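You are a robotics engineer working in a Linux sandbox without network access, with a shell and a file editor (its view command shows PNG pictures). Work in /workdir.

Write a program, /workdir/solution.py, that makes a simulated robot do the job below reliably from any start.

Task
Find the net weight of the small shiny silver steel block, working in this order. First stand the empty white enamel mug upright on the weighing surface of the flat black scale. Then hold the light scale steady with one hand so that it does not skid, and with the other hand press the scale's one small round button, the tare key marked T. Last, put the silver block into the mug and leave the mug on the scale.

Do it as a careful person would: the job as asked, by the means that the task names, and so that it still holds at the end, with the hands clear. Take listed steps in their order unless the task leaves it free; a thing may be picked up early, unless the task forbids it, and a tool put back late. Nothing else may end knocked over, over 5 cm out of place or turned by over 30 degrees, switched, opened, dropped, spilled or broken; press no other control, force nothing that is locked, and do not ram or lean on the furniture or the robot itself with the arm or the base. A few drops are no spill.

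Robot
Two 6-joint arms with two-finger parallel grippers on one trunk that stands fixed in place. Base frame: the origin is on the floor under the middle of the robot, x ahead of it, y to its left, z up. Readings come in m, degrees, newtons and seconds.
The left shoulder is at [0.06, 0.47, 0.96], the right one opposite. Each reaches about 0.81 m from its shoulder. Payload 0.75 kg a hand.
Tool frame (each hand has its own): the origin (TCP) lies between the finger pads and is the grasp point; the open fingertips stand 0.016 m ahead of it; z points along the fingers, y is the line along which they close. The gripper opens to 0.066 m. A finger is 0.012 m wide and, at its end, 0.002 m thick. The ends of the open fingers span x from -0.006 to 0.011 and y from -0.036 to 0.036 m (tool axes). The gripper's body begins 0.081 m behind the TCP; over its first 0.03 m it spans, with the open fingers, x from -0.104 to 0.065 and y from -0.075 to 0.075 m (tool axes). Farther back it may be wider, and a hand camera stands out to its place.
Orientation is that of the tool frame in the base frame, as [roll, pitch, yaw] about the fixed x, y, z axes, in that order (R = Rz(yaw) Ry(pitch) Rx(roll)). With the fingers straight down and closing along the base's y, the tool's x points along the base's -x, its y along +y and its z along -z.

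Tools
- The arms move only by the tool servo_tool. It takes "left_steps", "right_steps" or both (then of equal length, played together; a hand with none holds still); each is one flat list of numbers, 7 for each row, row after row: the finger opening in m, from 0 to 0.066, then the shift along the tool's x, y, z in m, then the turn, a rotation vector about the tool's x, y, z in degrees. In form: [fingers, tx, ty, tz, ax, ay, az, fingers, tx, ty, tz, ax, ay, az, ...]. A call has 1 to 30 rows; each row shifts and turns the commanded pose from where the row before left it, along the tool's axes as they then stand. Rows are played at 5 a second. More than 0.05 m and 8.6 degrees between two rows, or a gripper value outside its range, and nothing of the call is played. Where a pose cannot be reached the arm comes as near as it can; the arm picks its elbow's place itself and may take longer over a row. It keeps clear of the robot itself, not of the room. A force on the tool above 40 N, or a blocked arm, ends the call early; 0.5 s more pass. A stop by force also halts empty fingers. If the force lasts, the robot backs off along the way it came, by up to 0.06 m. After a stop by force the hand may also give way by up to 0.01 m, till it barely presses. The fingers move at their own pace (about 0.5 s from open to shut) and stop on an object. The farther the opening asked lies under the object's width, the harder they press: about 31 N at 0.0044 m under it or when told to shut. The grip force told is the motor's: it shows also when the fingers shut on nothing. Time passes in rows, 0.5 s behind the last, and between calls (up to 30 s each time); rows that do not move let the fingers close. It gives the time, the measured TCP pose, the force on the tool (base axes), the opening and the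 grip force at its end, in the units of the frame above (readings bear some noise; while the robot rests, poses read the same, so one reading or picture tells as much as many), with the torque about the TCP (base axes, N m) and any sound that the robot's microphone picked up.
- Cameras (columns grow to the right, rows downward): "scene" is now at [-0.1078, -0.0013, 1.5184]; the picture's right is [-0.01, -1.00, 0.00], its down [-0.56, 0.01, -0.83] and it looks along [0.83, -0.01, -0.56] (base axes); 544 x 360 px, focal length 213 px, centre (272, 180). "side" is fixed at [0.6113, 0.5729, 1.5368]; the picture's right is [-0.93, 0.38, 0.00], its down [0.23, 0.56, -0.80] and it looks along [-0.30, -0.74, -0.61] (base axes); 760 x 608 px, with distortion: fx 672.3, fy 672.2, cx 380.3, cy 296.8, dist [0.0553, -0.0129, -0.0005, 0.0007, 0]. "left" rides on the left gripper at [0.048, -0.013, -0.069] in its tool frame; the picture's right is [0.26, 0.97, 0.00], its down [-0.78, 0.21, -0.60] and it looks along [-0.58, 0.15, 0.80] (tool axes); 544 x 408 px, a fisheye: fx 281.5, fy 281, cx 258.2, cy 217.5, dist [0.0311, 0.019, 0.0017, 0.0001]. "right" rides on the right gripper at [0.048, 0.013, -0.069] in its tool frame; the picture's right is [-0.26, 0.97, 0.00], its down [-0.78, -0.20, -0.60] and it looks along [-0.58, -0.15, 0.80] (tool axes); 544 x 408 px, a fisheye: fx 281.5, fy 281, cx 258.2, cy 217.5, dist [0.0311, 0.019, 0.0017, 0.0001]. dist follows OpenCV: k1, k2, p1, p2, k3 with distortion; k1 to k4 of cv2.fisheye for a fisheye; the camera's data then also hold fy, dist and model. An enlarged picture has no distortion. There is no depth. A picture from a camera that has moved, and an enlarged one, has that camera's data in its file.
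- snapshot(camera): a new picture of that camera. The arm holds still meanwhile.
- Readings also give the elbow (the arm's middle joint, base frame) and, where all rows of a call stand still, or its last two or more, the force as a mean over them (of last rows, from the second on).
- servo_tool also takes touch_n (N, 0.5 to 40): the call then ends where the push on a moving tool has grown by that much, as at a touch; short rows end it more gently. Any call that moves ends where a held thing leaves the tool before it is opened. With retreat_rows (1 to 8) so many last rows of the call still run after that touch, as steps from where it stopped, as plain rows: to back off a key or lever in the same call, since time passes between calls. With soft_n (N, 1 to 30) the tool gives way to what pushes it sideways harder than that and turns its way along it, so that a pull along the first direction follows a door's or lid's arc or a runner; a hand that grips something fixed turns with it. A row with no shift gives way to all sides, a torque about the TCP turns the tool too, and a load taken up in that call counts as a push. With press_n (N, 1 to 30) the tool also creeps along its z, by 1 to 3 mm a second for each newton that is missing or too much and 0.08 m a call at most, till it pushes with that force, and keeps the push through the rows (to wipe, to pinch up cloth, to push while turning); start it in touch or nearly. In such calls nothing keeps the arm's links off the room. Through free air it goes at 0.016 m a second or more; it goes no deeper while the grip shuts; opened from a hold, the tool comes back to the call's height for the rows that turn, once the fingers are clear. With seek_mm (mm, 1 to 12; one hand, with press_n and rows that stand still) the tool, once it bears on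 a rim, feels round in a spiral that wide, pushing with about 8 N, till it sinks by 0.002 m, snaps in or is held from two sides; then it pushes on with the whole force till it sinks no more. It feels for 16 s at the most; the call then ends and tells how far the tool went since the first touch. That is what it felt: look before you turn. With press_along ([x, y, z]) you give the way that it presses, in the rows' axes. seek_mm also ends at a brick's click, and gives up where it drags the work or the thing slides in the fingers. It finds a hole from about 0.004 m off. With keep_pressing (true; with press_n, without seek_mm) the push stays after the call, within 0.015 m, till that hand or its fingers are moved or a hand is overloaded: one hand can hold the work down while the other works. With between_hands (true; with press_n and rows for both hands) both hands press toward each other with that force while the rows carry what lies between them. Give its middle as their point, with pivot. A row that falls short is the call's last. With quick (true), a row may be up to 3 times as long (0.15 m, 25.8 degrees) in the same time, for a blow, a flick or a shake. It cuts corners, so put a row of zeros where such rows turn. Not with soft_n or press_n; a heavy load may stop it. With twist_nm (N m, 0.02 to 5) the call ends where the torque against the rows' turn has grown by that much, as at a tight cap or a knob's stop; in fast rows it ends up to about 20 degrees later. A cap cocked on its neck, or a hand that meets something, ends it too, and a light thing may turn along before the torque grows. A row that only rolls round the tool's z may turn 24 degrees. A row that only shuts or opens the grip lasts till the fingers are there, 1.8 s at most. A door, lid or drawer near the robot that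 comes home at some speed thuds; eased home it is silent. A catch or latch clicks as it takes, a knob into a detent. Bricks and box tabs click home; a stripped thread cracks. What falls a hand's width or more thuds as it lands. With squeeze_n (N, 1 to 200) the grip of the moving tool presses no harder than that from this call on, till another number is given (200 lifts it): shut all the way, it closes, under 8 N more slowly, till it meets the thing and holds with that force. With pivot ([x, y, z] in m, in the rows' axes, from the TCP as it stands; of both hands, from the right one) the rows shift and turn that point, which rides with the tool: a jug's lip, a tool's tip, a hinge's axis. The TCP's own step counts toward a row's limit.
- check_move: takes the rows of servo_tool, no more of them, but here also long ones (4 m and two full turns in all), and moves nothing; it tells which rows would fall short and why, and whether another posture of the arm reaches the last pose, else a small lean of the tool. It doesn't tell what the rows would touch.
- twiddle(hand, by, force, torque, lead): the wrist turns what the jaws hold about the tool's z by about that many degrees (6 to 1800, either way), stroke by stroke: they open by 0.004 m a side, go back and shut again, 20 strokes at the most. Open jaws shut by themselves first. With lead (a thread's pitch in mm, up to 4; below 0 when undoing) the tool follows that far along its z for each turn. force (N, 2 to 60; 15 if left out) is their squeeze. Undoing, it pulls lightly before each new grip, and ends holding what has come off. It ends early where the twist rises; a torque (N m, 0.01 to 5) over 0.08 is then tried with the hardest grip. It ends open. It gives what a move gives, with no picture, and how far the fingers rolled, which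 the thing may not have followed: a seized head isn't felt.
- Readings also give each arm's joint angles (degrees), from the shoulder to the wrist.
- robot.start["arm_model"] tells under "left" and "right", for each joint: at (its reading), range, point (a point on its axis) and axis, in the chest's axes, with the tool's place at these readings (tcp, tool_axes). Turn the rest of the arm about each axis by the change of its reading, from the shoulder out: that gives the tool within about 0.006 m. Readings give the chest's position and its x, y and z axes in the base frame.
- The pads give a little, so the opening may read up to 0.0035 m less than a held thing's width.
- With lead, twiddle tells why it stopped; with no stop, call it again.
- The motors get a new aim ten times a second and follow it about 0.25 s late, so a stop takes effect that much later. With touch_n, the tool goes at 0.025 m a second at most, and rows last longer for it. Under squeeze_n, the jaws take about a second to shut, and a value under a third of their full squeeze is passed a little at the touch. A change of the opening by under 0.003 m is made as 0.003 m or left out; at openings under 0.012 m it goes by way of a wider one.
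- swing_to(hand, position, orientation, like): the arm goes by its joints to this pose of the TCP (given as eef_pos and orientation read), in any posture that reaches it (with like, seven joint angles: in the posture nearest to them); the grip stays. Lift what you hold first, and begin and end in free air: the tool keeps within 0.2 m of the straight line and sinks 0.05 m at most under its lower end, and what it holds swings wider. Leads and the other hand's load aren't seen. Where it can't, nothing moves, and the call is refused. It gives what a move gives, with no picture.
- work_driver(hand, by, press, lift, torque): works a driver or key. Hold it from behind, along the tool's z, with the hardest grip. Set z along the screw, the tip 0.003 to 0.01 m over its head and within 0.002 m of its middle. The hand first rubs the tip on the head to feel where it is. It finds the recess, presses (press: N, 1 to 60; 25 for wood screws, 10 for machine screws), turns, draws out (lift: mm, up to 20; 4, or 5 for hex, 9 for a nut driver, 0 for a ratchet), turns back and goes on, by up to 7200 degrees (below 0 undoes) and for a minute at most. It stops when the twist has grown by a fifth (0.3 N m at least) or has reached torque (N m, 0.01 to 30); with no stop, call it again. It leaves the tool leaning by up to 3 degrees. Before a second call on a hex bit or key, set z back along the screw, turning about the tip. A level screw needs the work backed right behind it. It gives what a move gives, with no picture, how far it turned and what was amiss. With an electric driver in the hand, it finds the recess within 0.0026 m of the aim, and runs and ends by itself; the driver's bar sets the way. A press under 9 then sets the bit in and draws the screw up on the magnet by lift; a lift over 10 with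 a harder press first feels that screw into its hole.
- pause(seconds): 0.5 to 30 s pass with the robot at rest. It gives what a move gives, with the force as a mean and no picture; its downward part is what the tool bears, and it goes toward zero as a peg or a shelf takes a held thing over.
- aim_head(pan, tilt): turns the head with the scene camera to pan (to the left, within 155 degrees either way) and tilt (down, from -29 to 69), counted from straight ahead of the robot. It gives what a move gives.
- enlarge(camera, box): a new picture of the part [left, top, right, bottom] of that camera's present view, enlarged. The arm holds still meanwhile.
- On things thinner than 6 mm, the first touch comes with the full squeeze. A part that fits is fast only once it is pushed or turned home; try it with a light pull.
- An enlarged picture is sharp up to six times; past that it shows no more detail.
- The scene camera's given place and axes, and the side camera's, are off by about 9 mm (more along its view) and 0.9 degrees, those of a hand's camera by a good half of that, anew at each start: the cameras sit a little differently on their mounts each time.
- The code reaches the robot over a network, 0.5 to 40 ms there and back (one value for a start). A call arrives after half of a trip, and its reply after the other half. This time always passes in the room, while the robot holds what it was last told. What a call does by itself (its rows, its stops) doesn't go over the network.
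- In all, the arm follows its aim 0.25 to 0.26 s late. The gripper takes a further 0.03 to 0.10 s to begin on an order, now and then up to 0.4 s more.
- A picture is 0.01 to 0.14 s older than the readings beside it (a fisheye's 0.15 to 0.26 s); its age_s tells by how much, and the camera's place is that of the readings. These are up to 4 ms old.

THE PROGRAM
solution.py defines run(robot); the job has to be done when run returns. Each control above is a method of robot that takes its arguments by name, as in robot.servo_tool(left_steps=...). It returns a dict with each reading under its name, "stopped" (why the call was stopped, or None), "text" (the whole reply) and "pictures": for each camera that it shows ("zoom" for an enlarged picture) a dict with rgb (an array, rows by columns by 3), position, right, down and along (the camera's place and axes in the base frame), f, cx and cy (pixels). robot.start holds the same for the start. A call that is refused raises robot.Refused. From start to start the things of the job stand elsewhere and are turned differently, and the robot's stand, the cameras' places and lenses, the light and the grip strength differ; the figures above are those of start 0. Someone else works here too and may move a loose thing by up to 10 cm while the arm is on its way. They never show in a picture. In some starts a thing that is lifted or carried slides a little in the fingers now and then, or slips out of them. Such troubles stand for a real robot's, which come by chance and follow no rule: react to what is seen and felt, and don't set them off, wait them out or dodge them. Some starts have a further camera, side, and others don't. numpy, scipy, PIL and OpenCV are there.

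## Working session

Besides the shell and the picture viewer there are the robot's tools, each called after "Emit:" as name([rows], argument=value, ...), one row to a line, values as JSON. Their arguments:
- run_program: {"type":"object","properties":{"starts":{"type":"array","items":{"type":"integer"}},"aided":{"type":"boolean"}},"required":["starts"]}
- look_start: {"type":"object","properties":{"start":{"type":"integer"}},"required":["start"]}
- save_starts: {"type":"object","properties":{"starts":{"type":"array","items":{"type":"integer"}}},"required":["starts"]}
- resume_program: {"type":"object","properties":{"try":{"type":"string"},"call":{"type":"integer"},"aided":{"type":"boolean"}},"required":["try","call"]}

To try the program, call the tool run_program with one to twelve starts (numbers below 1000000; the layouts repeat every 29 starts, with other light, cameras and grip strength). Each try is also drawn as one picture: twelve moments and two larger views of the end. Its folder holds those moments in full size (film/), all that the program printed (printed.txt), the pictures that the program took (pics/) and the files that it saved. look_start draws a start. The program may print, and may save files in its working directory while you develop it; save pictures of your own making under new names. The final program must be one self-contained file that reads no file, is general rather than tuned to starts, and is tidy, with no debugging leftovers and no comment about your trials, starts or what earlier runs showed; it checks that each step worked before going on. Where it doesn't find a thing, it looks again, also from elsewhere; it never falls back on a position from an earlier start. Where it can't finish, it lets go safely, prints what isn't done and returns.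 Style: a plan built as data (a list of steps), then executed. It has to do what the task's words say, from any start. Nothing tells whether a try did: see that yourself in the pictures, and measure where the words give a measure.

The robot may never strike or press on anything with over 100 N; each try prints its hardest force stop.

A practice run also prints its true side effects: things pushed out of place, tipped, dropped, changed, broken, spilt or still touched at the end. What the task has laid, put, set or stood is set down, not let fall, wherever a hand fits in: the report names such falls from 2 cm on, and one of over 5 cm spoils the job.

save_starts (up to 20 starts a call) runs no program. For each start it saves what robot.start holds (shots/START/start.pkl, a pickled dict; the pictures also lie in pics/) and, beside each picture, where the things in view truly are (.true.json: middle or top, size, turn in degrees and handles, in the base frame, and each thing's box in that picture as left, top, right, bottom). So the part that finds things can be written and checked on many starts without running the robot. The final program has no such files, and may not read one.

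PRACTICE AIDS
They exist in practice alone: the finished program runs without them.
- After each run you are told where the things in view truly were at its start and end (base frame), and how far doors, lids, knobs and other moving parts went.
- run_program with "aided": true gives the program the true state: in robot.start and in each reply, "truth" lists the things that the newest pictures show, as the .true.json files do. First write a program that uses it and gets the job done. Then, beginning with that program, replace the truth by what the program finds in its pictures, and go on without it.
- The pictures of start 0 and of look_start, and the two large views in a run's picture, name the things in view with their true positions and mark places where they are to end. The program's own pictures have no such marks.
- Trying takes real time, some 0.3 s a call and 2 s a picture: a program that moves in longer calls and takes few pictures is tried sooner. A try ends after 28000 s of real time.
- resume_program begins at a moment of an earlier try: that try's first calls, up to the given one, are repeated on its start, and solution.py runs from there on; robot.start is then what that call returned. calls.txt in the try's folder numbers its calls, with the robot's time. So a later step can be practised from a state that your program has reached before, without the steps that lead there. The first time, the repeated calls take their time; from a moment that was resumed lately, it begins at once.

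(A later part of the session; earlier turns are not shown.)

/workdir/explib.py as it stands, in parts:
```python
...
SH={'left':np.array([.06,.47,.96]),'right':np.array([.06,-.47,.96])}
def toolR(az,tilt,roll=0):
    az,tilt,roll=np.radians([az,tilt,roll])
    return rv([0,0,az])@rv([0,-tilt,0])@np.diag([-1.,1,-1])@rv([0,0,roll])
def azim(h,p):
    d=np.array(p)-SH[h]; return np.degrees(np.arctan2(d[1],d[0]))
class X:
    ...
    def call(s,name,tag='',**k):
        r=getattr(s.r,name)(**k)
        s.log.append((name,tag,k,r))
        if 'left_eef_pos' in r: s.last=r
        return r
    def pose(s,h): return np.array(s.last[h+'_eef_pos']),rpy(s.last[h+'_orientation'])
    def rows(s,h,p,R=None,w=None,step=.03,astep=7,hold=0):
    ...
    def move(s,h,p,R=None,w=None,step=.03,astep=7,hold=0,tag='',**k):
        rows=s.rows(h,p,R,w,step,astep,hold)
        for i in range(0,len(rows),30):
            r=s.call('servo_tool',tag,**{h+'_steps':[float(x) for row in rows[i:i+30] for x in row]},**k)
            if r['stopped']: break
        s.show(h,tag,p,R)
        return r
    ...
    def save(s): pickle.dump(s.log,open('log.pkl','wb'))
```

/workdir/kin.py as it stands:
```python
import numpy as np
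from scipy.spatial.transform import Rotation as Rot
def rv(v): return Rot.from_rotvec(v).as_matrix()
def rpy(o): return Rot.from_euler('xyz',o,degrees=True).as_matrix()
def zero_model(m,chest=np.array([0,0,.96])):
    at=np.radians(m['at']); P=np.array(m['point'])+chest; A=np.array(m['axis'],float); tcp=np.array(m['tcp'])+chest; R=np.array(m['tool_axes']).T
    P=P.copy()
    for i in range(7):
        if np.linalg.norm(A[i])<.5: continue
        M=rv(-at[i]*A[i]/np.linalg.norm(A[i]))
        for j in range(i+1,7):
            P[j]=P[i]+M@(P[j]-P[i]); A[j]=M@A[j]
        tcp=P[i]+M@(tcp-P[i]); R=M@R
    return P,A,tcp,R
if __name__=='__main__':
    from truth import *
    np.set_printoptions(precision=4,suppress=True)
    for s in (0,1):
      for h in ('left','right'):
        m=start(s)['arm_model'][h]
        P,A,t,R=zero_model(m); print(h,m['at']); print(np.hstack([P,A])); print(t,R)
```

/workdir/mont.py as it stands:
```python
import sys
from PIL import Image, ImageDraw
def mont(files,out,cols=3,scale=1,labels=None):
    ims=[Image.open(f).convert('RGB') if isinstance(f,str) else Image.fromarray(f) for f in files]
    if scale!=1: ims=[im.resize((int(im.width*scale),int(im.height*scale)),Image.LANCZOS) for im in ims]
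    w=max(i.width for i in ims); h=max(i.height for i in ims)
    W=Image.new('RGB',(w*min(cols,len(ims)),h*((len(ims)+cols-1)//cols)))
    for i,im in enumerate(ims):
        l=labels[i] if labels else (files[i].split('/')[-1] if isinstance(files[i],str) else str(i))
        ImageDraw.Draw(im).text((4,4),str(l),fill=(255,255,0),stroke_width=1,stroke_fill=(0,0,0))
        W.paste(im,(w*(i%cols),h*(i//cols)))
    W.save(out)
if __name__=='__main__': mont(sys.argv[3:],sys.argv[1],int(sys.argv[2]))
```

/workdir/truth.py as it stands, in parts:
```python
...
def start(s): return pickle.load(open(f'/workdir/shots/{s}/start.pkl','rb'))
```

View /tmp/a.png

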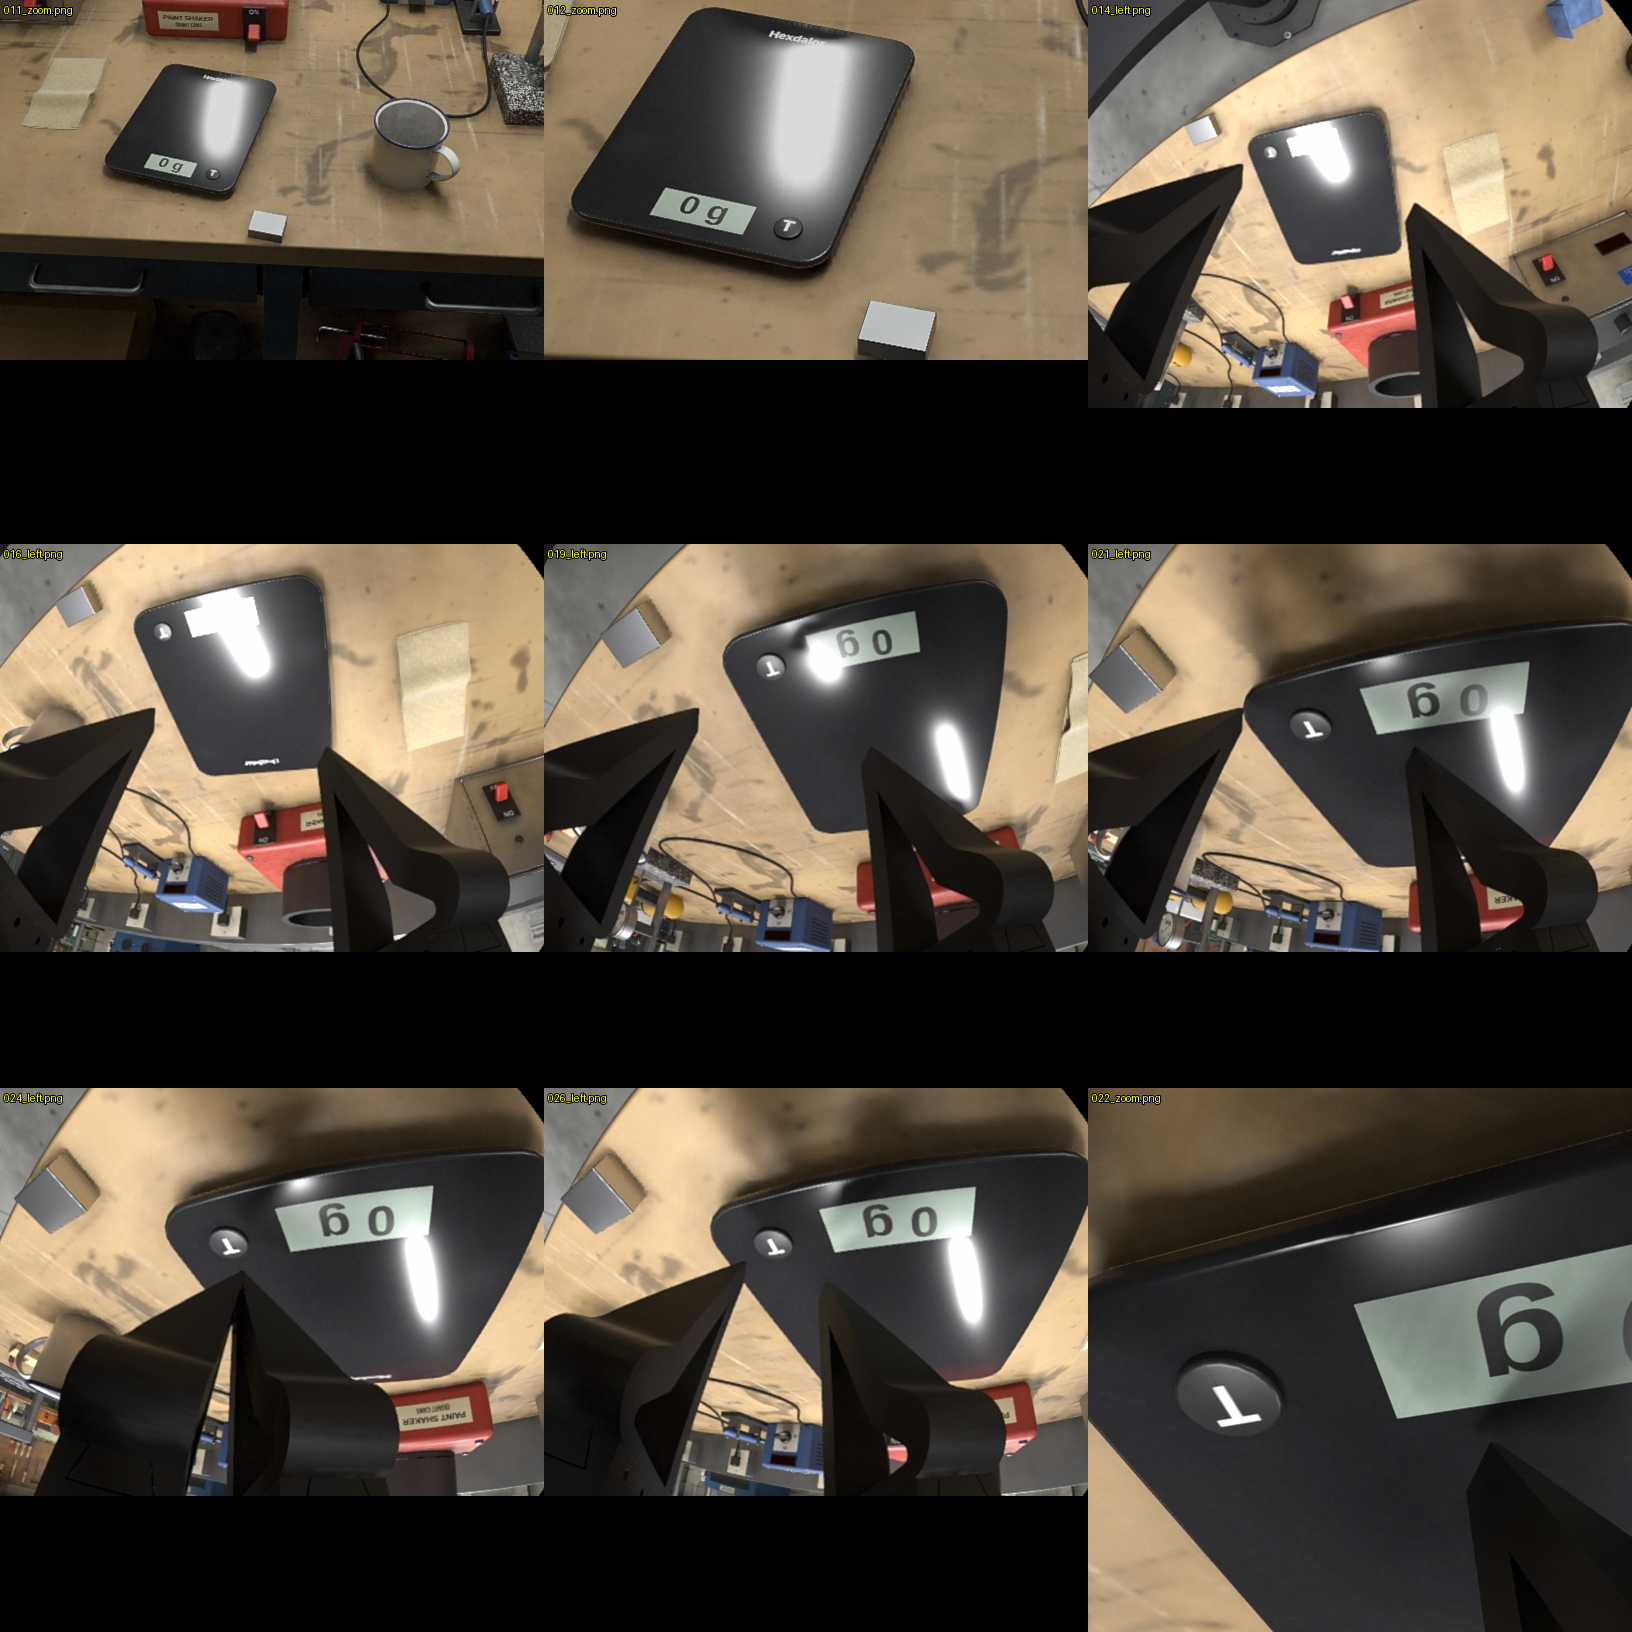

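```bash
cd /workdir; cat > e2.py <<'E'
def run(robot):
    x=X(robot)
    x.move('right',[.3,-.47,1.16],toolR(0,0),tag='park')
    p=np.array([.45,.12,1.08]); R=toolR(azim('left',p),15)
    x.move('left',p,R,tag='go')
    cmd=np.zeros(3)
    def rel(d,n,tag,hold=0,pauses=1,**k):
        nonlocal cmd
        p0,R0=x.pose('left'); d=np.array(d)/1000; cmd=cmd+d
        r=x.call('servo_tool',left_steps=[.066,*(R.T@d/n),0,0,0]*n+[.066,0,0,0,0,0,0]*hold,**k)
        o=[np.round((x.pose('left')[0]-p-cmd)*1000,1).tolist(),r['left_wrist_force']]
        for i in range(pauses):
            r=x.call('pause',seconds=.5); o+=[np.round((x.pose('left')[0]-p-cmd)*1000,1).tolist(),r['left_wrist_force']]
        print(tag,d*1000,n,'moved',np.round((x.pose('left')[0]-p0)*1000,1),*o,r['stopped'])
    rel([0,0,0],1,'z')
    rel([0,0,-40],2,'fast',pauses=3)
    rel([0,0,40],2,'fast',pauses=3)
    rel([0,0,-40],8,'slow',pauses=2)
    rel([0,0,-20],4,'slow',pauses=2)
    rel([0,0,60],12,'slow',pauses=2)
    for d in ([0,0,-2],[0,0,-2],[0,0,-2],[0,0,-2],[0,0,-2],[0,0,-2],[0,0,2],[0,0,2],[0,0,2],[0,0,2],[0,0,2],[0,0,2],[2,0,0],[2,0,0],[2,0,0],[2,0,0],[-2,0,0],[-2,0,0],[-2,0,0],[-2,0,0],[0,2,0],[0,2,0],[0,2,0],[0,2,0],[0,-2,0],[0,-2,0],[0,-2,0],[0,-2,0]):
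        rel(d,1,'small')
    rel([30,30,0],6,'side'); rel([-30,-30,0],6,'side'); rel([30,-30,0],6,'rad'); rel([-30,30,0],6,'rad')
    rel([0,0,-40],8,'touch',touch_n=4); rel([0,0,40],8,'touch',touch_n=4)
    rel([0,0,-40],8,'touch',touch_n=2); rel([0,0,-40],8,'touch',touch_n=2)
    x.save()
E
cat explib.py e2.py > solution.py
```

```text
(no output)
```

Emit:
run_program(starts=[0])

```text
start 0: the program ran to its end; ended at 94 s after 93 calls; force stops 0; side effects: none; picture: runs/004_start0/film.png
truly, at the start (base frame, m): enamel mug middle [0.449, -0.153, 0.94], turned -136.0 degrees; parts scale pan top [0.532, 0.12, 0.918], turned -103.0 degrees; parts scale middle [0.515, 0.124, 0.909], turned -103.0 degrees; parts scale tare button middle [0.419, 0.09, 0.919], slid to -0.0 (shut 0.0, open 0.002); steel spacer block middle [0.351, 0.02, 0.907], turned -100.0 degrees; finishing rag middle [0.583, 0.314, 0.902], its own corners [[0.663, 0.279, 0.901], [0.659, 0.279, 0.903], [0.51, 0.281, 0.901], [0.507, 0.284, 0.901]], 55% lying open; powder coated bracket middle [0.39, 0.5, 0.917], turned 100.0 degrees; dial gauge plunger middle [0.6, -0.34, 1.054], slid to -0.0 (shut 0.0, open 0.03)
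truly, at the end (base frame, m): enamel mug middle [0.449, -0.153, 0.94], turned -136.0 degrees; parts scale pan top [0.532, 0.12, 0.918], turned -103.0 degrees; parts scale middle [0.515, 0.124, 0.909], turned -103.0 degrees; parts scale tare button middle [0.419, 0.09, 0.919], slid to -0.0 (shut 0.0, open 0.002); steel spacer block middle [0.351, 0.02, 0.907], turned -100.0 degrees; finishing rag middle [0.583, 0.314, 0.902], its own corners [[0.663, 0.279, 0.901], [0.659, 0.279, 0.903], [0.51, 0.281, 0.901], [0.507, 0.284, 0.901]], 55% lying open; paint shaker switch middle [0.704, 0.06, 0.929], turned to -0.0 degrees (shut 0.0, open 50.0); tinned lug on a board middle [0.45, -0.42, 0.911], turned -90.0 degrees; wire splice with sleeve middle [0.45, -0.6, 0.907], turned 100.0 degrees; tape drawer middle [0.526, 0.253, 0.765], slid to 0.0 (shut 0.0, open 0.328); dial gauge plunger middle [0.6, -0.34, 1.054], slid to -0.0 (shut 0.0, open 0.03); solder spool middle [0.55, -0.452, 0.914], turned -90.0 degrees; paint shaker cradle middle [0.83, 0.12, 1.001], turned to -40.0 degrees (shut -40.0, open 40.0); paint shaker middle [0.822, 0.12, 0.935], turned -90.0 degrees; dial gauge stand middle [0.613, -0.34, 0.995], turned -90.0 degrees; powder coated bracket middle [0.39, 0.5, 0.917], turned 100.0 degrees
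truly, parts that move: parts scale tare button slides from 0 (shut) to 2 (open) mm: -0 at the start, -0 to -0 on the way, -0 at the end; dial gauge plunger slides from 0 (shut) to 30 (open) mm: -0 at the start, -0 to -0 on the way, -0 at the end; tapper spindle slides from 0 (shut) to 12 (open) mm: 0 at the start, 0 to 0 on the way, 0 at the end; paint shaker switch turns from 0 (shut) to 50 (open) degrees: -0 at the start, -0 to -0 on the way, -0 at the end; tape drawer slides from 0 (shut) to 328 (open) mm: 0 at the start, 0 to 0 on the way, 0 at the end; paint shaker cradle turns from -40 (shut) to 40 (open) degrees: -40 at the start, -40 to -40 on the way, -40 at the end; ultrasonic cleaner switch turns from 0 (shut) to 50 (open) degrees: -0 at the start, -0 to -0 on the way, -0 at the end
.  0.  0.] 1 moved [ 0.2 -0.2  0. ] [0.2, 1.8, 0.8] [-13.6, 11.4, -8.6] [0.2, 1.7, 0.9] [-11.0, 10.9, -7.5] None
small [-2.  0.  0.] 1 moved [-0.4 -0.5 -0.5] [1.9, 1.2, 0.6] [4.2, -3.6, 5.2] [1.8, 1.2, 0.4] [3.1, -3.1, 4.5] None
small [-2.  0.  0.] 1 moved [-1.8 -0.4 -4.4] [2.0, 0.9, -3.3] [13.6, -10.2, 10.2] [2.0, 0.8, -4.0] [13.5, -10.9, 10.1] None
small [-2.  0.  0.] 1 moved [-1.1 -0.6 -1.4] [3.2, 0.4, -5.2] [14.7, -12.5, 10.2] [2.9, 0.2, -5.4] [12.8, -11.1, 8.9] None
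small [0. 2. 0.] 1 moved [-0.6  0.4 -3.4] [2.4, -1.6, -8.5] [16.3, -15.9, 10.8] [2.3, -1.4, -8.8] [16.5, -14.5, 9.8] None
small [0. 2. 0.] 1 moved [ 0.8  1.6 -1.4] [3.2, -1.9, -10.1] [17.3, -16.2, 11.6] [3.1, -1.8, -10.2] [16.5, -16.2, 9.5] None
small [0. 2. 0.] 1 moved [-0.4  2.1 -2.8] [2.8, -1.8, -13.0] [20.2, -19.5, 11.6] [2.7, -1.7, -13.0] [20.7, -18.1, 11.0] None
small [0. 2. 0.] 1 moved [ 0.2  1.3 -0.5] [2.9, -2.5, -13.5] [20.6, -19.3, 11.7] [2.9, -2.4, -13.5] [18.8, -18.7, 10.1] None
small [ 0. -2.  0.] 1 moved [-0.1  0.   0.1] [2.9, -0.4, -13.5] [15.6, -13.2, 7.8] [2.8, -0.4, -13.4] [14.8, -12.6, 6.1] None
small [ 0. -2.  0.] 1 moved [-0.2 -0.8  2.7] [2.6, 0.8, -11.1] [-8.0, 6.8, -11.4] [2.6, 0.8, -10.7] [-1.9, 2.2, -6.2] None
small [ 0. -2.  0.] 1 moved [-0.6 -1.8  4.6] [2.0, 1.1, -6.5] [-11.5, 10.6, -12.1] [2.0, 1.0, -6.1] [-10.7, 9.0, -10.3] None
small [ 0. -2.  0.] 1 moved [-0.9 -2.2  3.5] [1.7, 1.6, -3.0] [-14.2, 14.5, -12.4] [1.1, 0.8, -2.6] [-13.8, 13.7, -11.3] None
side [30. 30.  0.] 6 moved [29.9 29.9  4. ] [0.6, 0.6, 1.2] [-20.5, 14.5, -13.5] [1.0, 0.7, 1.4] [-20.5, 14.2, -13.0] None
side [-30. -30.   0.] 6 moved [-27.8 -30.8  -8.9] [3.3, -0.1, -7.4] [16.4, -12.7, 10.2] [3.2, -0.1, -7.5] [15.3, -12.8, 7.6] None
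rad [ 30. -30.   0.] 6 moved [ 27.2 -29.8  10.3] [0.1, 0.4, 2.8] [-18.3, 17.0, -13.3] [0.4, 0.1, 2.8] [-17.6, 15.5, -12.2] None
rad [-30.  30.   0.] 6 moved [-27.6  27.8 -15.9] [3.0, -2.5, -13.0] [21.0, -18.5, 11.7] [2.8, -2.1, -13.1] [16.9, -16.2, 8.5] None
touch [  0.   0. -40.] 8 moved [-0.5  0.6 -2. ] [2.3, -1.5, 24.6] [-14.5, 12.4, -11.4] [2.3, -1.5, 24.9] [-11.3, 10.5, -10.0] None
touch [ 0.  0. 40.] 8 moved [ 0.6 -0.7  3.7] [2.9, -2.2, -11.0] [10.4, -9.6, 9.4] [2.9, -2.2, -11.4] [9.1, -8.8, 9.3] None
touch [  0.   0. -40.] 8 moved [-0.4  0.6 -2. ] [2.4, -1.6, 26.3] [-15.7, 13.8, -12.1] [2.5, -1.6, 26.6] [-14.2, 13.4, -10.6] None
touch [  0.   0. -40.] 8 moved [-0.2  0.3 -2.5] [2.2, -1.2, 63.8] [-13.8, 11.4, -11.2] [2.3, -1.3, 64.1] [-10.7, 11.6, -11.4] None
```

```bash
cd /workdir; cat $(ls -d runs/* | tail -1)/printed.txt
```

```text
1 park right t 3.1 [0.304, -0.47, 1.1553]  err [ 4.   0.  -4.7] [1.  0.9 0.1] F [10.6, 0.4, 10.9] w 0.066 0.0 stop None []
2 go left t 5.2 [0.4495, 0.123, 1.0807]  err [-0.5  3.   0.7] [0.5 0.1 0.1] F [-14.4, 11.8, -7.8] w 0.066 0.0 stop None []
z [0. 0. 0.] 1 moved [ 0.7 -0.5  0.4] [0.1, 2.5, 1.1] [-10.8, 7.7, -4.6] [0.2, 2.5, 1.1] [-9.5, 6.8, -4.1] None
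fast [  0.   0. -40.] 2 moved [  2.   -2.4 -52.3] [2.7, 0.2, -10.7] [18.1, -15.4, 6.9] [2.4, 0.1, -11.2] [17.5, -14.9, 7.0] [2.3, 0.0, -11.2] [16.2, -15.1, 6.8] [2.2, 0.1, -11.2] [15.9, -13.3, 6.4] None
fast [ 0.  0. 40.] 2 moved [-1.8  1.7 45.5] [0.0, 2.2, -8.6] [-12.6, 11.0, -11.8] [0.3, 2.0, -6.4] [-13.8, 12.2, -11.5] [0.4, 1.9, -6.0] [-12.7, 10.1, -10.7] [0.4, 1.8, -5.7] [-10.1, 9.9, -9.3] None
slow [  0.   0. -40.] 8 moved [  1.7  -1.2 -45.1] [2.3, 0.4, -10.7] [17.6, -16.7, 8.5] [2.2, 0.5, -10.8] [17.0, -15.3, 7.9] [2.1, 0.6, -10.8] [15.2, -13.8, 5.2] None
slow [  0.   0. -20.] 4 moved [  0.7  -0.9 -16.3] [3.0, -0.4, -6.8] [14.3, -12.8, 7.0] [2.9, -0.3, -7.0] [13.7, -12.3, 5.4] [2.8, -0.3, -7.1] [13.3, -11.8, 6.1] None
slow [ 0.  0. 60.] 12 moved [-3.1  2.2 66.4] [-0.5, 2.0, -1.2] [-16.9, 14.5, -12.5] [-0.4, 1.9, -0.8] [-12.9, 11.8, -10.2] [-0.3, 1.9, -0.7] [-11.2, 10.9, -9.6] None
small [ 0.  0. -2.] 1 moved [ 0.   0.  -0.1] [-0.3, 1.9, 1.3] [-0.9, 1.0, 0.7] [-0.3, 1.9, 1.2] [-2.1, 0.6, 0.9] None
small [ 0.  0. -2.] 1 moved [ 1.  -0.7 -1.9] [0.6, 1.5, 3.2] [7.3, -5.9, 8.3] [0.7, 1.2, 1.3] [5.4, -3.8, 4.8] None
small [ 0.  0. -2.] 1 moved [ 0.1  0.1 -3.5] [0.9, 1.3, 0.2] [9.2, -8.8, 9.4] [0.8, 1.3, -0.2] [8.1, -8.0, 8.7] None
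small [ 0.  0. -2.] 1 moved [ 0.1 -0.3 -3. ] [0.9, 1.0, -0.9] [11.5, -9.6, 9.3] [0.9, 1.0, -1.2] [5.0, -4.7, 5.9] None
small [ 0.  0. -2.] 1 moved [ 0.4 -0.7 -0.9] [1.3, 0.3, 0.1] [9.0, -7.0, 8.8] [1.3, 0.3, -0.1] [5.8, -4.5, 5.3] None
small [ 0.  0. -2.] 1 moved [ 0.4  0.1 -2.6] [1.7, 0.3, -0.4] [9.1, -8.4, 10.4] [1.7, 0.4, -0.7] [8.2, -7.6, 8.1] None
small [0. 0. 2.] 1 moved [-0.2  0.  -0.1] [1.6, 0.4, -2.9] [-1.4, 2.8, -3.0] [1.5, 0.4, -2.8] [-1.5, 1.9, -2.4] None
small [0. 0. 2.] 1 moved [-1.2  0.6  0.3] [0.3, 1.1, -4.8] [-13.0, 12.7, -11.8] [0.3, 1.0, -4.5] [-11.5, 12.7, -10.8] None
small [0. 0. 2.] 1 moved [-0.3  0.3  3.7] [-0.1, 1.3, -3.2] [-14.5, 12.9, -11.7] [0.0, 1.3, -2.8] [-14.0, 11.4, -10.9] None
small [0. 0. 2.] 1 moved [0.  0.2 3.2] [-0.1, 1.6, -2.0] [-16.2, 13.8, -12.6] [0.0, 1.5, -1.6] [-14.6, 12.4, -11.8] None
small [0. 0. 2.] 1 moved [0.1 0.2 1.3] [0.0, 1.7, -2.6] [-15.4, 14.2, -12.9] [0.1, 1.7, -2.3] [-14.6, 12.5, -11.4] None
small [0. 0. 2.] 1 moved [ 0.  -0.2  2.1] [0.0, 1.5, -2.5] [-16.4, 15.3, -12.4] [0.1, 1.5, -2.2] [-14.7, 12.6, -11.6] None
small [2. 0. 0.] 1 moved [0.  0.2 2.8] [-2.0, 1.7, 0.3] [-17.4, 16.1, -12.7] [-1.9, 1.7, 0.6] [-17.3, 14.1, -12.7] None
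small [2. 0. 0.] 1 moved [ 2.7 -0.6  1.1] [-1.7, 1.5, 1.6] [-19.2, 16.9, -14.3] [-1.2, 1.1, 1.7] [-18.6, 16.7, -12.6] None
small [2. 0. 0.] 1 moved [1.2 0.6 0.1] [-2.4, 1.6, 1.9] [-18.0, 14.1, -11.3] [-2.0, 1.7, 1.8] [-17.0, 14.0, -11.7] None
small [2. 0. 0.] 1 moved [ 2.   0.2 -0.9] [-2.1, 2.0, 0.7] [-20.3, 17.1, -14.1] [-2.0, 1.9, 0.9] [-19.1, 16.0, -12.5] None
small [-2.  0.  0.] 1 moved [ 0.2 -0.2  0. ] [0.2, 1.8, 0.8] [-13.6, 11.4, -8.6] [0.2, 1.7, 0.9] [-11.0, 10.9, -7.5] None
small [-2.  0.  0.] 1 moved [-0.4 -0.5 -0.5] [1.9, 1.2, 0.6] [4.2, -3.6, 5.2] [1.8, 1.2, 0.4] [3.1, -3.1, 4.5] None
small [-2.  0.  0.] 1 moved [-1.8 -0.4 -4.4] [2.0, 0.9, -3.3] [13.6, -10.2, 10.2] [2.0, 0.8, -4.0] [13.5, -10.9, 10.1] None
small [-2.  0.  0.] 1 moved [-1.1 -0.6 -1.4] [3.2, 0.4, -5.2] [14.7, -12.5, 10.2] [2.9, 0.2, -5.4] [12.8, -11.1, 8.9] None
small [0. 2. 0.] 1 moved [-0.6  0.4 -3.4] [2.4, -1.6, -8.5] [16.3, -15.9, 10.8] [2.3, -1.4, -8.8] [16.5, -14.5, 9.8] None
small [0. 2. 0.] 1 moved [ 0.8  1.6 -1.4] [3.2, -1.9, -10.1] [17.3, -16.2, 11.6] [3.1, -1.8, -10.2] [16.5, -16.2, 9.5] None
small [0. 2. 0.] 1 moved [-0.4  2.1 -2.8] [2.8, -1.8, -13.0] [20.2, -19.5, 11.6] [2.7, -1.7, -13.0] [20.7, -18.1, 11.0] None
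small [0. 2. 0.] 1 moved [ 0.2  1.3 -0.5] [2.9, -2.5, -13.5] [20.6, -19.3, 11.7] [2.9, -2.4, -13.5] [18.8, -18.7, 10.1] None
small [ 0. -2.  0.] 1 moved [-0.1  0.   0.1] [2.9, -0.4, -13.5] [15.6, -13.2, 7.8] [2.8, -0.4, -13.4] [14.8, -12.6, 6.1] None
small [ 0. -2.  0.] 1 moved [-0.2 -0.8  2.7] [2.6, 0.8, -11.1] [-8.0, 6.8, -11.4] [2.6, 0.8, -10.7] [-1.9, 2.2, -6.2] None
small [ 0. -2.  0.] 1 moved [-0.6 -1.8  4.6] [2.0, 1.1, -6.5] [-11.5, 10.6, -12.1] [2.0, 1.0, -6.1] [-10.7, 9.0, -10.3] None
small [ 0. -2.  0.] 1 moved [-0.9 -2.2  3.5] [1.7, 1.6, -3.0] [-14.2, 14.5, -12.4] [1.1, 0.8, -2.6] [-13.8, 13.7, -11.3] None
side [30. 30.  0.] 6 moved [29.9 29.9  4. ] [0.6, 0.6, 1.2] [-20.5, 14.5, -13.5] [1.0, 0.7, 1.4] [-20.5, 14.2, -13.0] None
side [-30. -30.   0.] 6 moved [-27.8 -30.8  -8.9] [3.3, -0.1, -7.4] [16.4, -12.7, 10.2] [3.2, -0.1, -7.5] [15.3, -12.8, 7.6] None
rad [ 30. -30.   0.] 6 moved [ 27.2 -29.8  10.3] [0.1, 0.4, 2.8] [-18.3, 17.0, -13.3] [0.4, 0.1, 2.8] [-17.6, 15.5, -12.2] None
rad [-30.  30.   0.] 6 moved [-27.6  27.8 -15.9] [3.0, -2.5, -13.0] [21.0, -18.5, 11.7] [2.8, -2.1, -13.1] [16.9, -16.2, 8.5] None
touch [  0.   0. -40.] 8 moved [-0.5  0.6 -2. ] [2.3, -1.5, 24.6] [-14.5, 12.4, -11.4] [2.3, -1.5, 24.9] [-11.3, 10.5, -10.0] None
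touch [ 0.  0. 40.] 8 moved [ 0.6 -0.7  3.7] [2.9, -2.2, -11.0] [10.4, -9.6, 9.4] [2.9, -2.2, -11.4] [9.1, -8.8, 9.3] None
touch [  0.   0. -40.] 8 moved [-0.4  0.6 -2. ] [2.4, -1.6, 26.3] [-15.7, 13.8, -12.1] [2.5, -1.6, 26.6] [-14.2, 13.4, -10.6] None
touch [  0.   0. -40.] 8 moved [-0.2  0.3 -2.5] [2.2, -1.2, 63.8] [-13.8, 11.4, -11.2] [2.3, -1.3, 64.1] [-10.7, 11.6, -11.4] None
```

```bash
cd /workdir; cat >> explib.py <<'E'
def project(pic,P):
    d=np.asarray(P,float)-pic['position']; x=d@pic['right']; y=d@pic['down']; z=d@pic['along']
    if pic.get('model')=='fisheye':
        r=np.hypot(x,y)+1e-12; th=np.arctan2(r,z); k=pic['dist']; t2=th*th
        g=th*(1+t2*(k[0]+t2*(k[1]+t2*(k[2]+t2*k[3]))))/r
    else: g=1/z
    return np.stack([pic['cx']+pic['f']*x*g,pic['cy']+pic.get('fy',pic['f'])*y*g],-1)
def settle(x,h,p,R,n=3,tag=''):
    x.move(h,p,R,tag=tag)
    for i in range(n):
        if np.linalg.norm(x.pose(h)[0]-p)<.0015: break
        x.move(h,p,R,tag=tag+'+',step=.005)
E
cat > e3.py <<'E'
def run(robot):
    x=X(robot)
    x.move('right',[.3,-.47,1.16],toolR(0,0),tag='park')
    x.call('aim_head',pan=8,tilt=42)
    cam=x.call('snapshot',camera='scene')['pictures']['scene']
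    p=np.array([.42,.02,1.10])
    v=p-cam['position']; v/=np.linalg.norm(v)
    z=np.cross([0,0,1.],v); z/=-np.linalg.norm(z)
    u=np.cross(z,v)
    def shot(tag):
        q,Q=x.pose('left'); c=project(cam,q-.07*Q[:,2])
        x.call('enlarge',tag,camera='scene',box=[float(c[0]-54),float(c[1]-36),float(c[0]+54),float(c[1]+36)])
    for name,xx,yy in (('a',u,v),('b',-v,u),('c',v,-u)):
        R=np.column_stack([xx,np.cross(z,xx),z])
        for w in (.066,0):
            x.w['left']=w
            settle(x,'left',p,R,tag=name); x.move('left',p,R,hold=2)
            shot(name+str(w))
    x.save()
E
cat explib.py e3.py > solution.py
```

```text
(no output)
```

Emit:
run_program(starts=[1])

```text
start 1: the program ran to its end; ended at 33 s after 33 calls; force stops 0; side effects: none; picture: runs/005_start1/film.png
truly, at the start (base frame, m): enamel mug middle [0.344, -0.073, 0.94], turned -110.0 degrees; parts scale pan top [0.528, 0.196, 0.918], turned -25.0 degrees; parts scale middle [0.52, 0.18, 0.909], turned -25.0 degrees; parts scale tare button middle [0.534, 0.079, 0.919], slid to -0.0 (shut 0.0, open 0.002); steel spacer block middle [0.356, 0.212, 0.907], turned -150.0 degrees; wire splice with sleeve middle [0.4, -0.55, 0.907], turned 100.0 degrees; tinned lug on a board middle [0.4, -0.37, 0.911], turned -90.0 degrees; dial gauge plunger middle [0.55, -0.29, 1.054], slid to -0.0 (shut 0.0, open 0.03); solder spool middle [0.5, -0.403, 0.914], turned -90.0 degrees; dial gauge stand middle [0.563, -0.29, 0.995], turned -90.0 degrees; tapper spindle middle [0.46, -0.81, 1.06], slid to 0.0 (shut 0.0, open 0.012); finishing rag middle [0.533, 0.364, 0.902], its own corners [[0.613, 0.328, 0.901], [0.609, 0.328, 0.903], [0.46, 0.331, 0.901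], [0.457, 0.334, 0.901]], 55% lying open; powder coated bracket middle [0.34, 0.55, 0.917], turned 100.0 degrees; tapper crank middle [0.46, -0.869, 1.151], turned to 0.0 degrees (shut 0.0, open 4320.0)
truly, at the end (base frame, m): enamel mug middle [0.344, -0.073, 0.94], turned -110.0 degrees; parts scale pan top [0.528, 0.196, 0.918], turned -25.0 degrees; parts scale middle [0.52, 0.18, 0.909], turned -25.0 degrees; parts scale tare button middle [0.534, 0.079, 0.919], slid to -0.0 (shut 0.0, open 0.002); steel spacer block middle [0.356, 0.212, 0.907], turned -150.0 degrees; wire splice with sleeve middle [0.4, -0.55, 0.907], turned 100.0 degrees; tinned lug on a board middle [0.4, -0.37, 0.911], turned -90.0 degrees; paint shaker switch middle [0.654, 0.11, 0.929], turned to -0.0 degrees (shut 0.0, open 50.0); soldering iron lead middle [0.624, -0.144, 0.906]; dial gauge plunger middle [0.55, -0.29, 1.054], slid to -0.0 (shut 0.0, open 0.03); solder spool middle [0.5, -0.403, 0.914], turned -90.0 degrees; dial gauge stand middle [0.563, -0.29, 0.995], turned -90.0 degrees; tapper spindle middle [0.46, -0.81, 1.06], slid to 0.0 (shut 0.0, open 0.012); paint shaker cradle middle [0.78, 0.17, 1.001], turned to -40.0 degrees (shut -40.0, open 40.0); finishing rag middle [0.533, 0.364, 0.902], its own corners [[0.613, 0.328, 0.901], [0.609, 0.328, 0.903], [0.46, 0.331, 0.901], [0.457, 0.334, 0.901]], 55% lying open; paint shaker middle [0.773, 0.17, 0.935], turned -90.0 degrees
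truly, parts that move: parts scale tare button slides from 0 (shut) to 2 (open) mm: -0 at the start, -0 to -0 on the way, -0 at the end; dial gauge plunger slides from 0 (shut) to 30 (open) mm: -0 at the start, -0 to -0 on the way, -0 at the end; tapper spindle slides from 0 (shut) to 12 (open) mm: 0 at the start, 0 to 0 on the way, 0 at the end; tapper crank turns from 0 (shut) to 4320 (open) degrees: 0 at the start, 0 to 0 on the way, 0 at the end; paint shaker switch turns from 0 (shut) to 50 (open) degrees: -0 at the start, -0 to -0 on the way, -0 at the end; paint shaker cradle turns from -40 (shut) to 40 (open) degrees: -40 at the start, -40 to -40 on the way, -40 at the end
 1.096]  err [-0.6 -0.6 -4. ] [ 0.4  0.6 -0.2] F [-3.8, 1.0, -0.8] w 0.0659 0.0 stop None []
10 a left t 11.3 [0.4201, 0.0194, 1.0957]  err [ 0.1 -0.6 -4.3] [0.4 0.3 0.1] F [1.4, -0.4, -2.0] w 0.0 17.9 stop None []
11 a+ left t 12.0 [0.4202, 0.0196, 1.096]  err [ 0.2 -0.4 -4. ] [0.4 0.3 0.1] F [-2.3, 0.4, -3.1] w 0.0 18.1 stop None []
12 a+ left t 12.7 [0.4206, 0.02, 1.0971]  err [ 0.6  0.  -2.9] [0.1 0.3 0. ] F [-5.2, 2.4, -4.8] w 0.0 18.2 stop None []
13 a+ left t 13.4 [0.4204, 0.0199, 1.0974]  err [ 0.4 -0.1 -2.6] [ 0.2  0.2 -0.1] F [-4.1, 2.5, -8.1] w 0.0 18.5 stop None []
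14  left t 14.5 [0.4206, 0.0197, 1.0994]  err [ 0.6 -0.3 -0.6] [ 0.1 -0.  -0.1] F [-3.9, 1.5, -7.7] w 0.0 18.3 stop None []
16 b left t 17.8 [0.4217, 0.0198, 1.1018]  err [ 1.7 -0.2  1.8] [-0.3  0.4  0.3] F [12.4, -8.2, -3.9] w 0.0659 0.0 stop None []
17 b+ left t 18.5 [0.4206, 0.0198, 1.102]  err [ 0.6 -0.2  2. ] [-0.2 -0.2 -0.1] F [8.9, -7.3, -3.3] w 0.0659 0.2 stop None []
18 b+ left t 19.2 [0.42, 0.0201, 1.1004]  err [0.  0.1 0.4] [-0.1 -0.4  0. ] F [16.7, -11.7, -2.7] w 0.0659 0.0 stop None []
19  left t 20.3 [0.4197, 0.0202, 1.0999]  err [-0.3  0.2 -0.1] [ 0.1 -0.3 -0.1] F [15.2, -9.9, -2.7] w 0.0659 0.0 stop None []
21 b left t 21.0 [0.4198, 0.0202, 1.1002]  err [-0.2  0.2  0.2] [-0.   0.2 -0. ] F [8.3, -5.6, -1.6] w 0.0 18.8 stop None []
22  left t 22.1 [0.4196, 0.0202, 1.1001]  err [-0.4  0.2  0.1] [ 0.2  0.3 -0.1] F [7.1, -4.4, -3.3] w 0.0 18.4 stop None []
24 c left t 27.6 [0.4207, 0.0199, 1.1018]  err [ 0.7 -0.1  1.8] [ -0.2 -13.3   0.6] F [14.9, -8.8, -0.8] w 0.0659 0.0 stop None []
25 c+ left t 28.3 [0.4202, 0.0197, 1.1008]  err [ 0.2 -0.3  0.8] [ -0.6 -12.5   0.9] F [13.5, -9.7, -1.0] w 0.0659 0.1 stop None []
26  left t 29.1 [0.4191, 0.0199, 1.1001]  err [-0.9 -0.1  0.1] [ -0.6 -12.1   0.7] F [12.0, -9.1, -2.0] w 0.0659 0.0 stop None []
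28 c left t 30.0 [0.4182, 0.0203, 1.0988]  err [-1.8  0.3 -1.2] [ -0.9 -11.3   0.9] F [13.8, -7.3, -1.3] w 0.0 18.9 stop None []
29 c+ left t 30.7 [0.4178, 0.0202, 1.0985]  err [-2.2  0.2 -1.5] [ -1.  -11.1   0.8] F [14.3, -9.2, -1.3] w 0.0 18.3 stop None []
30 c+ left t 31.4 [0.4173, 0.021, 1.0974]  err [-2.7  1.  -2.6] [ -1.3 -10.2   1.2] F [13.5, -9.2, -0.5] w 0.0 18.6 stop None []
31 c+ left t 32.1 [0.4165, 0.0207, 1.0962]  err [-3.5  0.7 -3.8] [ -1.2 -10.    1.1] F [13.4, -8.5, -0.9] w 0.0 18.8 stop None []
32  left t 32.8 [0.4159, 0.0207, 1.0953]  err [-4.1  0.7 -4.7] [-1.3 -9.7  1.2] F [13.7, -9.2, -1.4] w 0.0 18.9 stop None []
```

```bash
cd /workdir; d=$(ls -d runs/* | tail -1); python3 mont.py /tmp/a.png 2 $d/pics/*zoom.png; python3 -c "
from PIL import Image
im=Image.open('/tmp/a.png'); import numpy as np
a=(np.array(im)/255.)**.55*255; Image.fromarray(a.astype('uint8')).resize((im.width*3//2,im.height*3//2),Image.LANCZOS).save('/tmp/a.png')"
```

```text
(no output)
```

View /tmp/a.png

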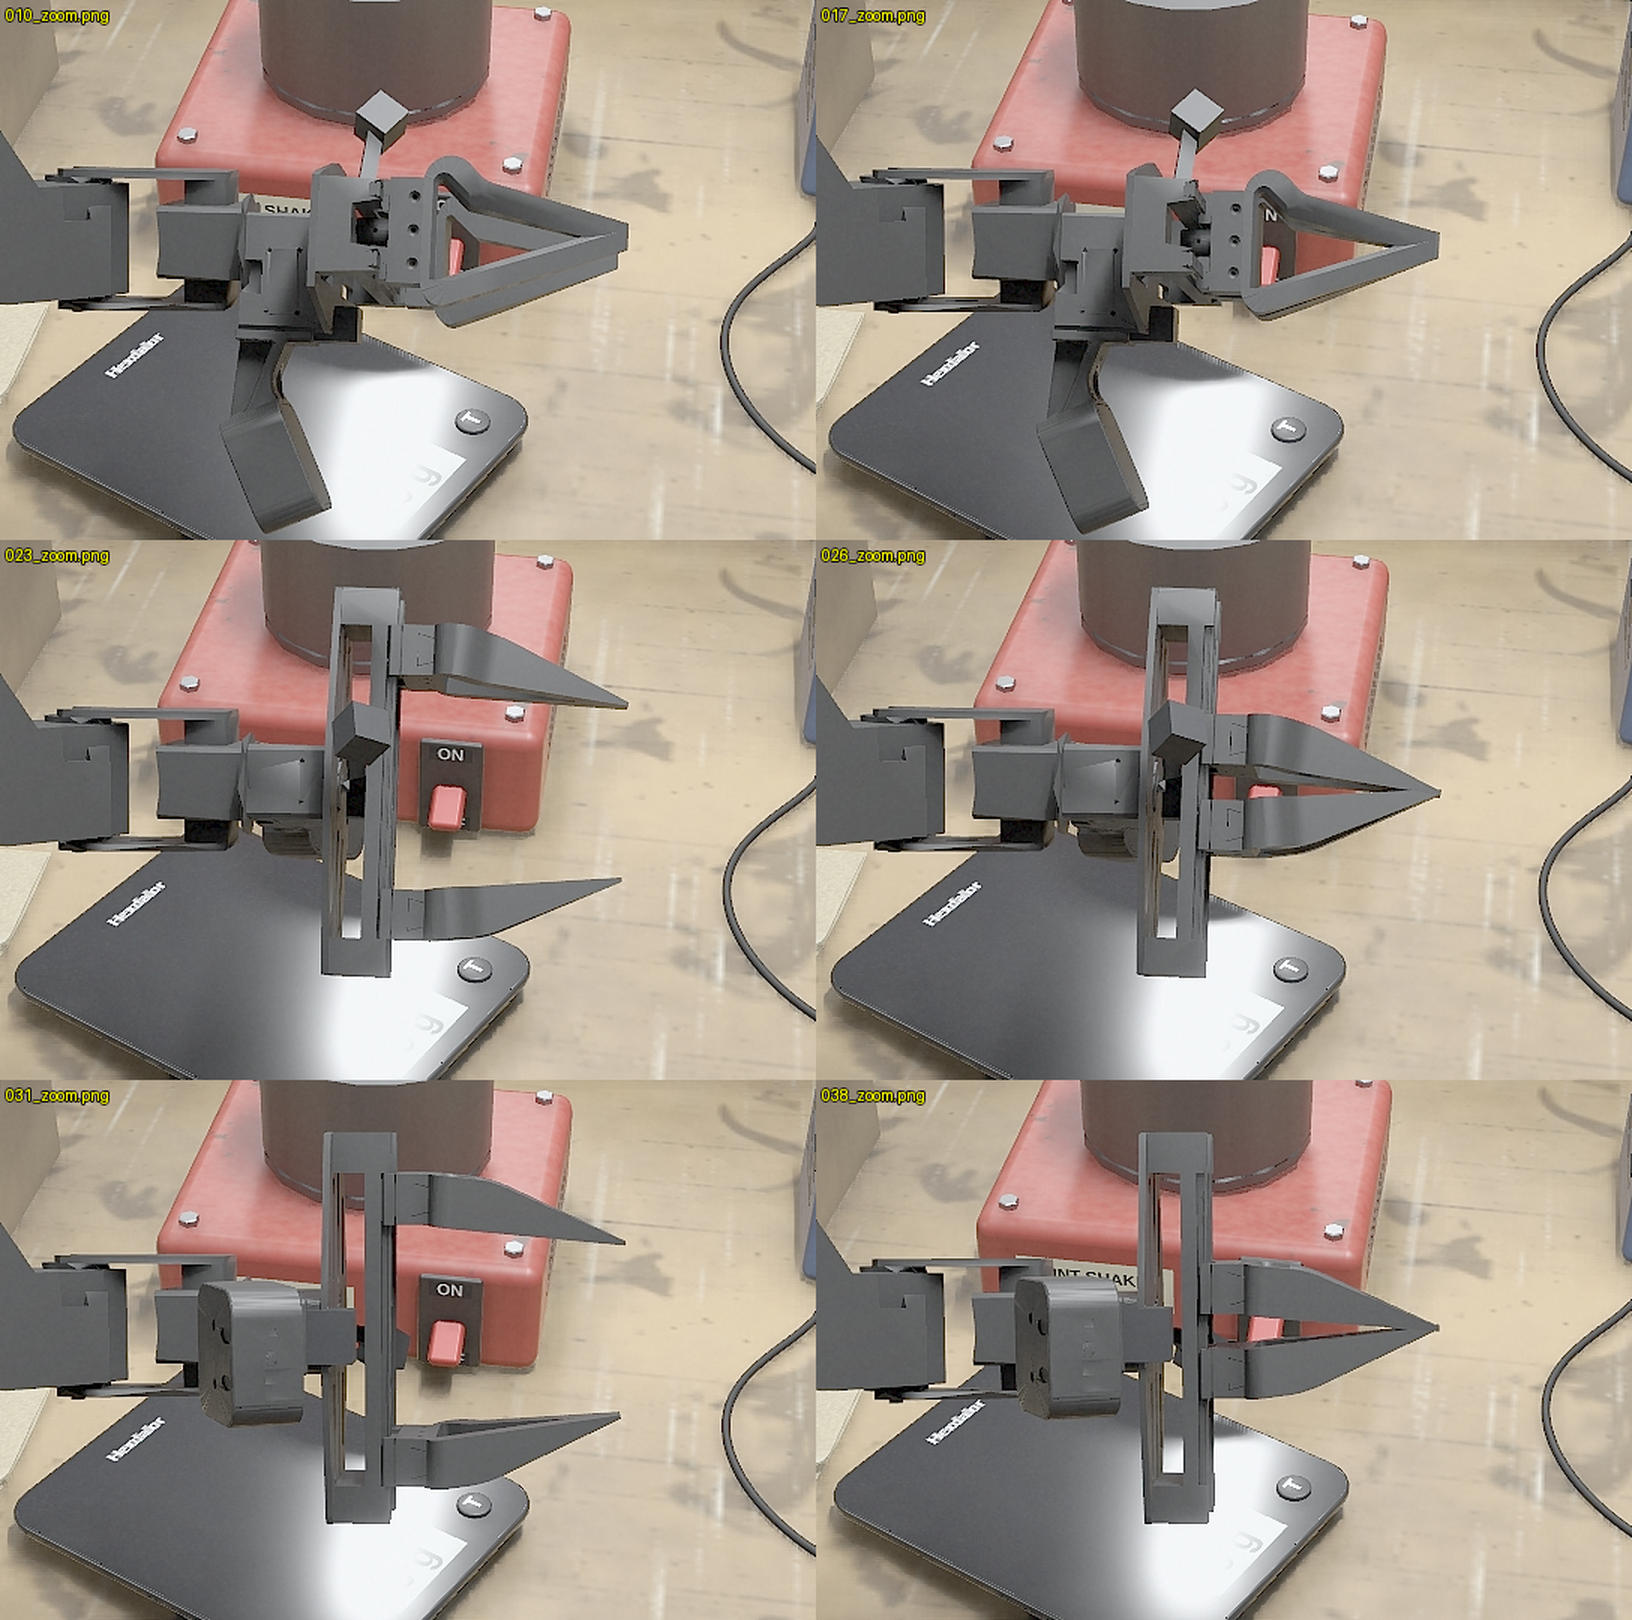

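```bash
cd /workdir; cat >> explib.py <<'E'
def need_tilt(h,p,reach=.585):
    d=np.array(p)-SH[h]; r=np.hypot(d[0],d[1])
    for t in range(0,91):
        a=np.radians(t)
        if np.hypot(r-.2*np.sin(a),d[2]+.2*np.cos(a))<reach: return t
    return None
def zoom_at(x,cam,pts,tag,margin=1.0):
    c=project(cam,np.array(pts)); lo,hi=c.min(0),c.max(0); m=(lo+hi)/2; hw=max((hi-lo)[0]/2,(hi-lo)[1]/2*544/360,45.4)*margin; hh=hw*360/544
    m=np.clip(m,[hw,hh],[544-hw,360-hh])
    return x.call('enlarge',tag,camera='scene',box=[float(m[0]-hw),float(m[1]-hh),float(m[0]+hw),float(m[1]+hh)])
def things(r):
    T={}
    t=r['truth']
    for o in (t['things'] if isinstance(t,dict) and 'things' in t else t): T[o['name']]=o
    return T
E
cat > e4.py <<'E'
def run(robot):
    x=X(robot)
    rng=np.random.default_rng(int(robot.start['pictures']['scene']['f']*10))
    L=x.rows('left',[.25,.47,1.16],toolR(0,0)); R=x.rows('right',[.25,-.47,1.16],toolR(0,0))
    n=max(len(L),len(R)); z=[[.066,0,0,0,0,0,0]]
    L+=z*(n-len(L)); R+=z*(n-len(R))
    x.call('servo_tool',left_steps=[float(v) for r in L for v in r],right_steps=[float(v) for r in R for v in r])
    x.call('aim_head',pan=5,tilt=46)
    r=x.call('snapshot','base',camera='scene'); cam=r['pictures']['scene']; T=things(r)
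    zoom_at(x,cam,[[.3,-.33,.9],[.3,.42,.9],[.75,0,.92],[.25,0,.9]],'wide')
    m=T['enamel mug']; a=np.radians(m['yaw']); mug=np.array(m['centre'])-.016*np.array([np.cos(a),np.sin(a),0])
    sc=np.array(T['parts scale']['centre']); b=np.array(T['steel spacer block']['centre'])
    zoom_at(x,cam,[mug],'mug'); zoom_at(x,cam,[sc+[.14,0,0],sc-[.14,0,0],sc+[0,.14,0],sc-[0,.14,0]],'scale'); zoom_at(x,cam,[b],'block')
    for h in ('left','right'):
        for name,c,hs in (('block',b,(.13,.05)),('scale',sc,(.14,.09)),('mug',mug,(.16,.10))):
            for dz in hs:
                d=c-SH[h]; d[2]=0; d/=np.linalg.norm(d)
                p=c+[0,0,dz]-d*.03+np.append(rng.uniform(-.015,.015,2),0)
                t=need_tilt(h,p)
                if t is None or t>50 or (h=='right' and dz!=hs[1]): continue
                t=max(t,rng.uniform(0,35))
                R=toolR(azim(h,p),t,rng.uniform(-25,25))
                q=x.pose(h)[0]
                if np.linalg.norm((q-p)[:2])>.06:
                    x.move(h,[q[0],q[1],max(q[2],1.07)]); x.move(h,[p[0],p[1],max(p[2],1.07)],R)
                x.move(h,p,R,step=.01,hold=1,tag=name)
                x.call('snapshot',name,camera=h)
        x.move(h,x.pose(h)[0]+[0,0,.04])
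        if h=='left': x.move(h,[.25,.47,1.16],toolR(0,0))
    x.log.insert(0,('start','start',{},robot.start))
    x.save()
E
cat explib.py e4.py > solution.py
```

```text
(no output)
```

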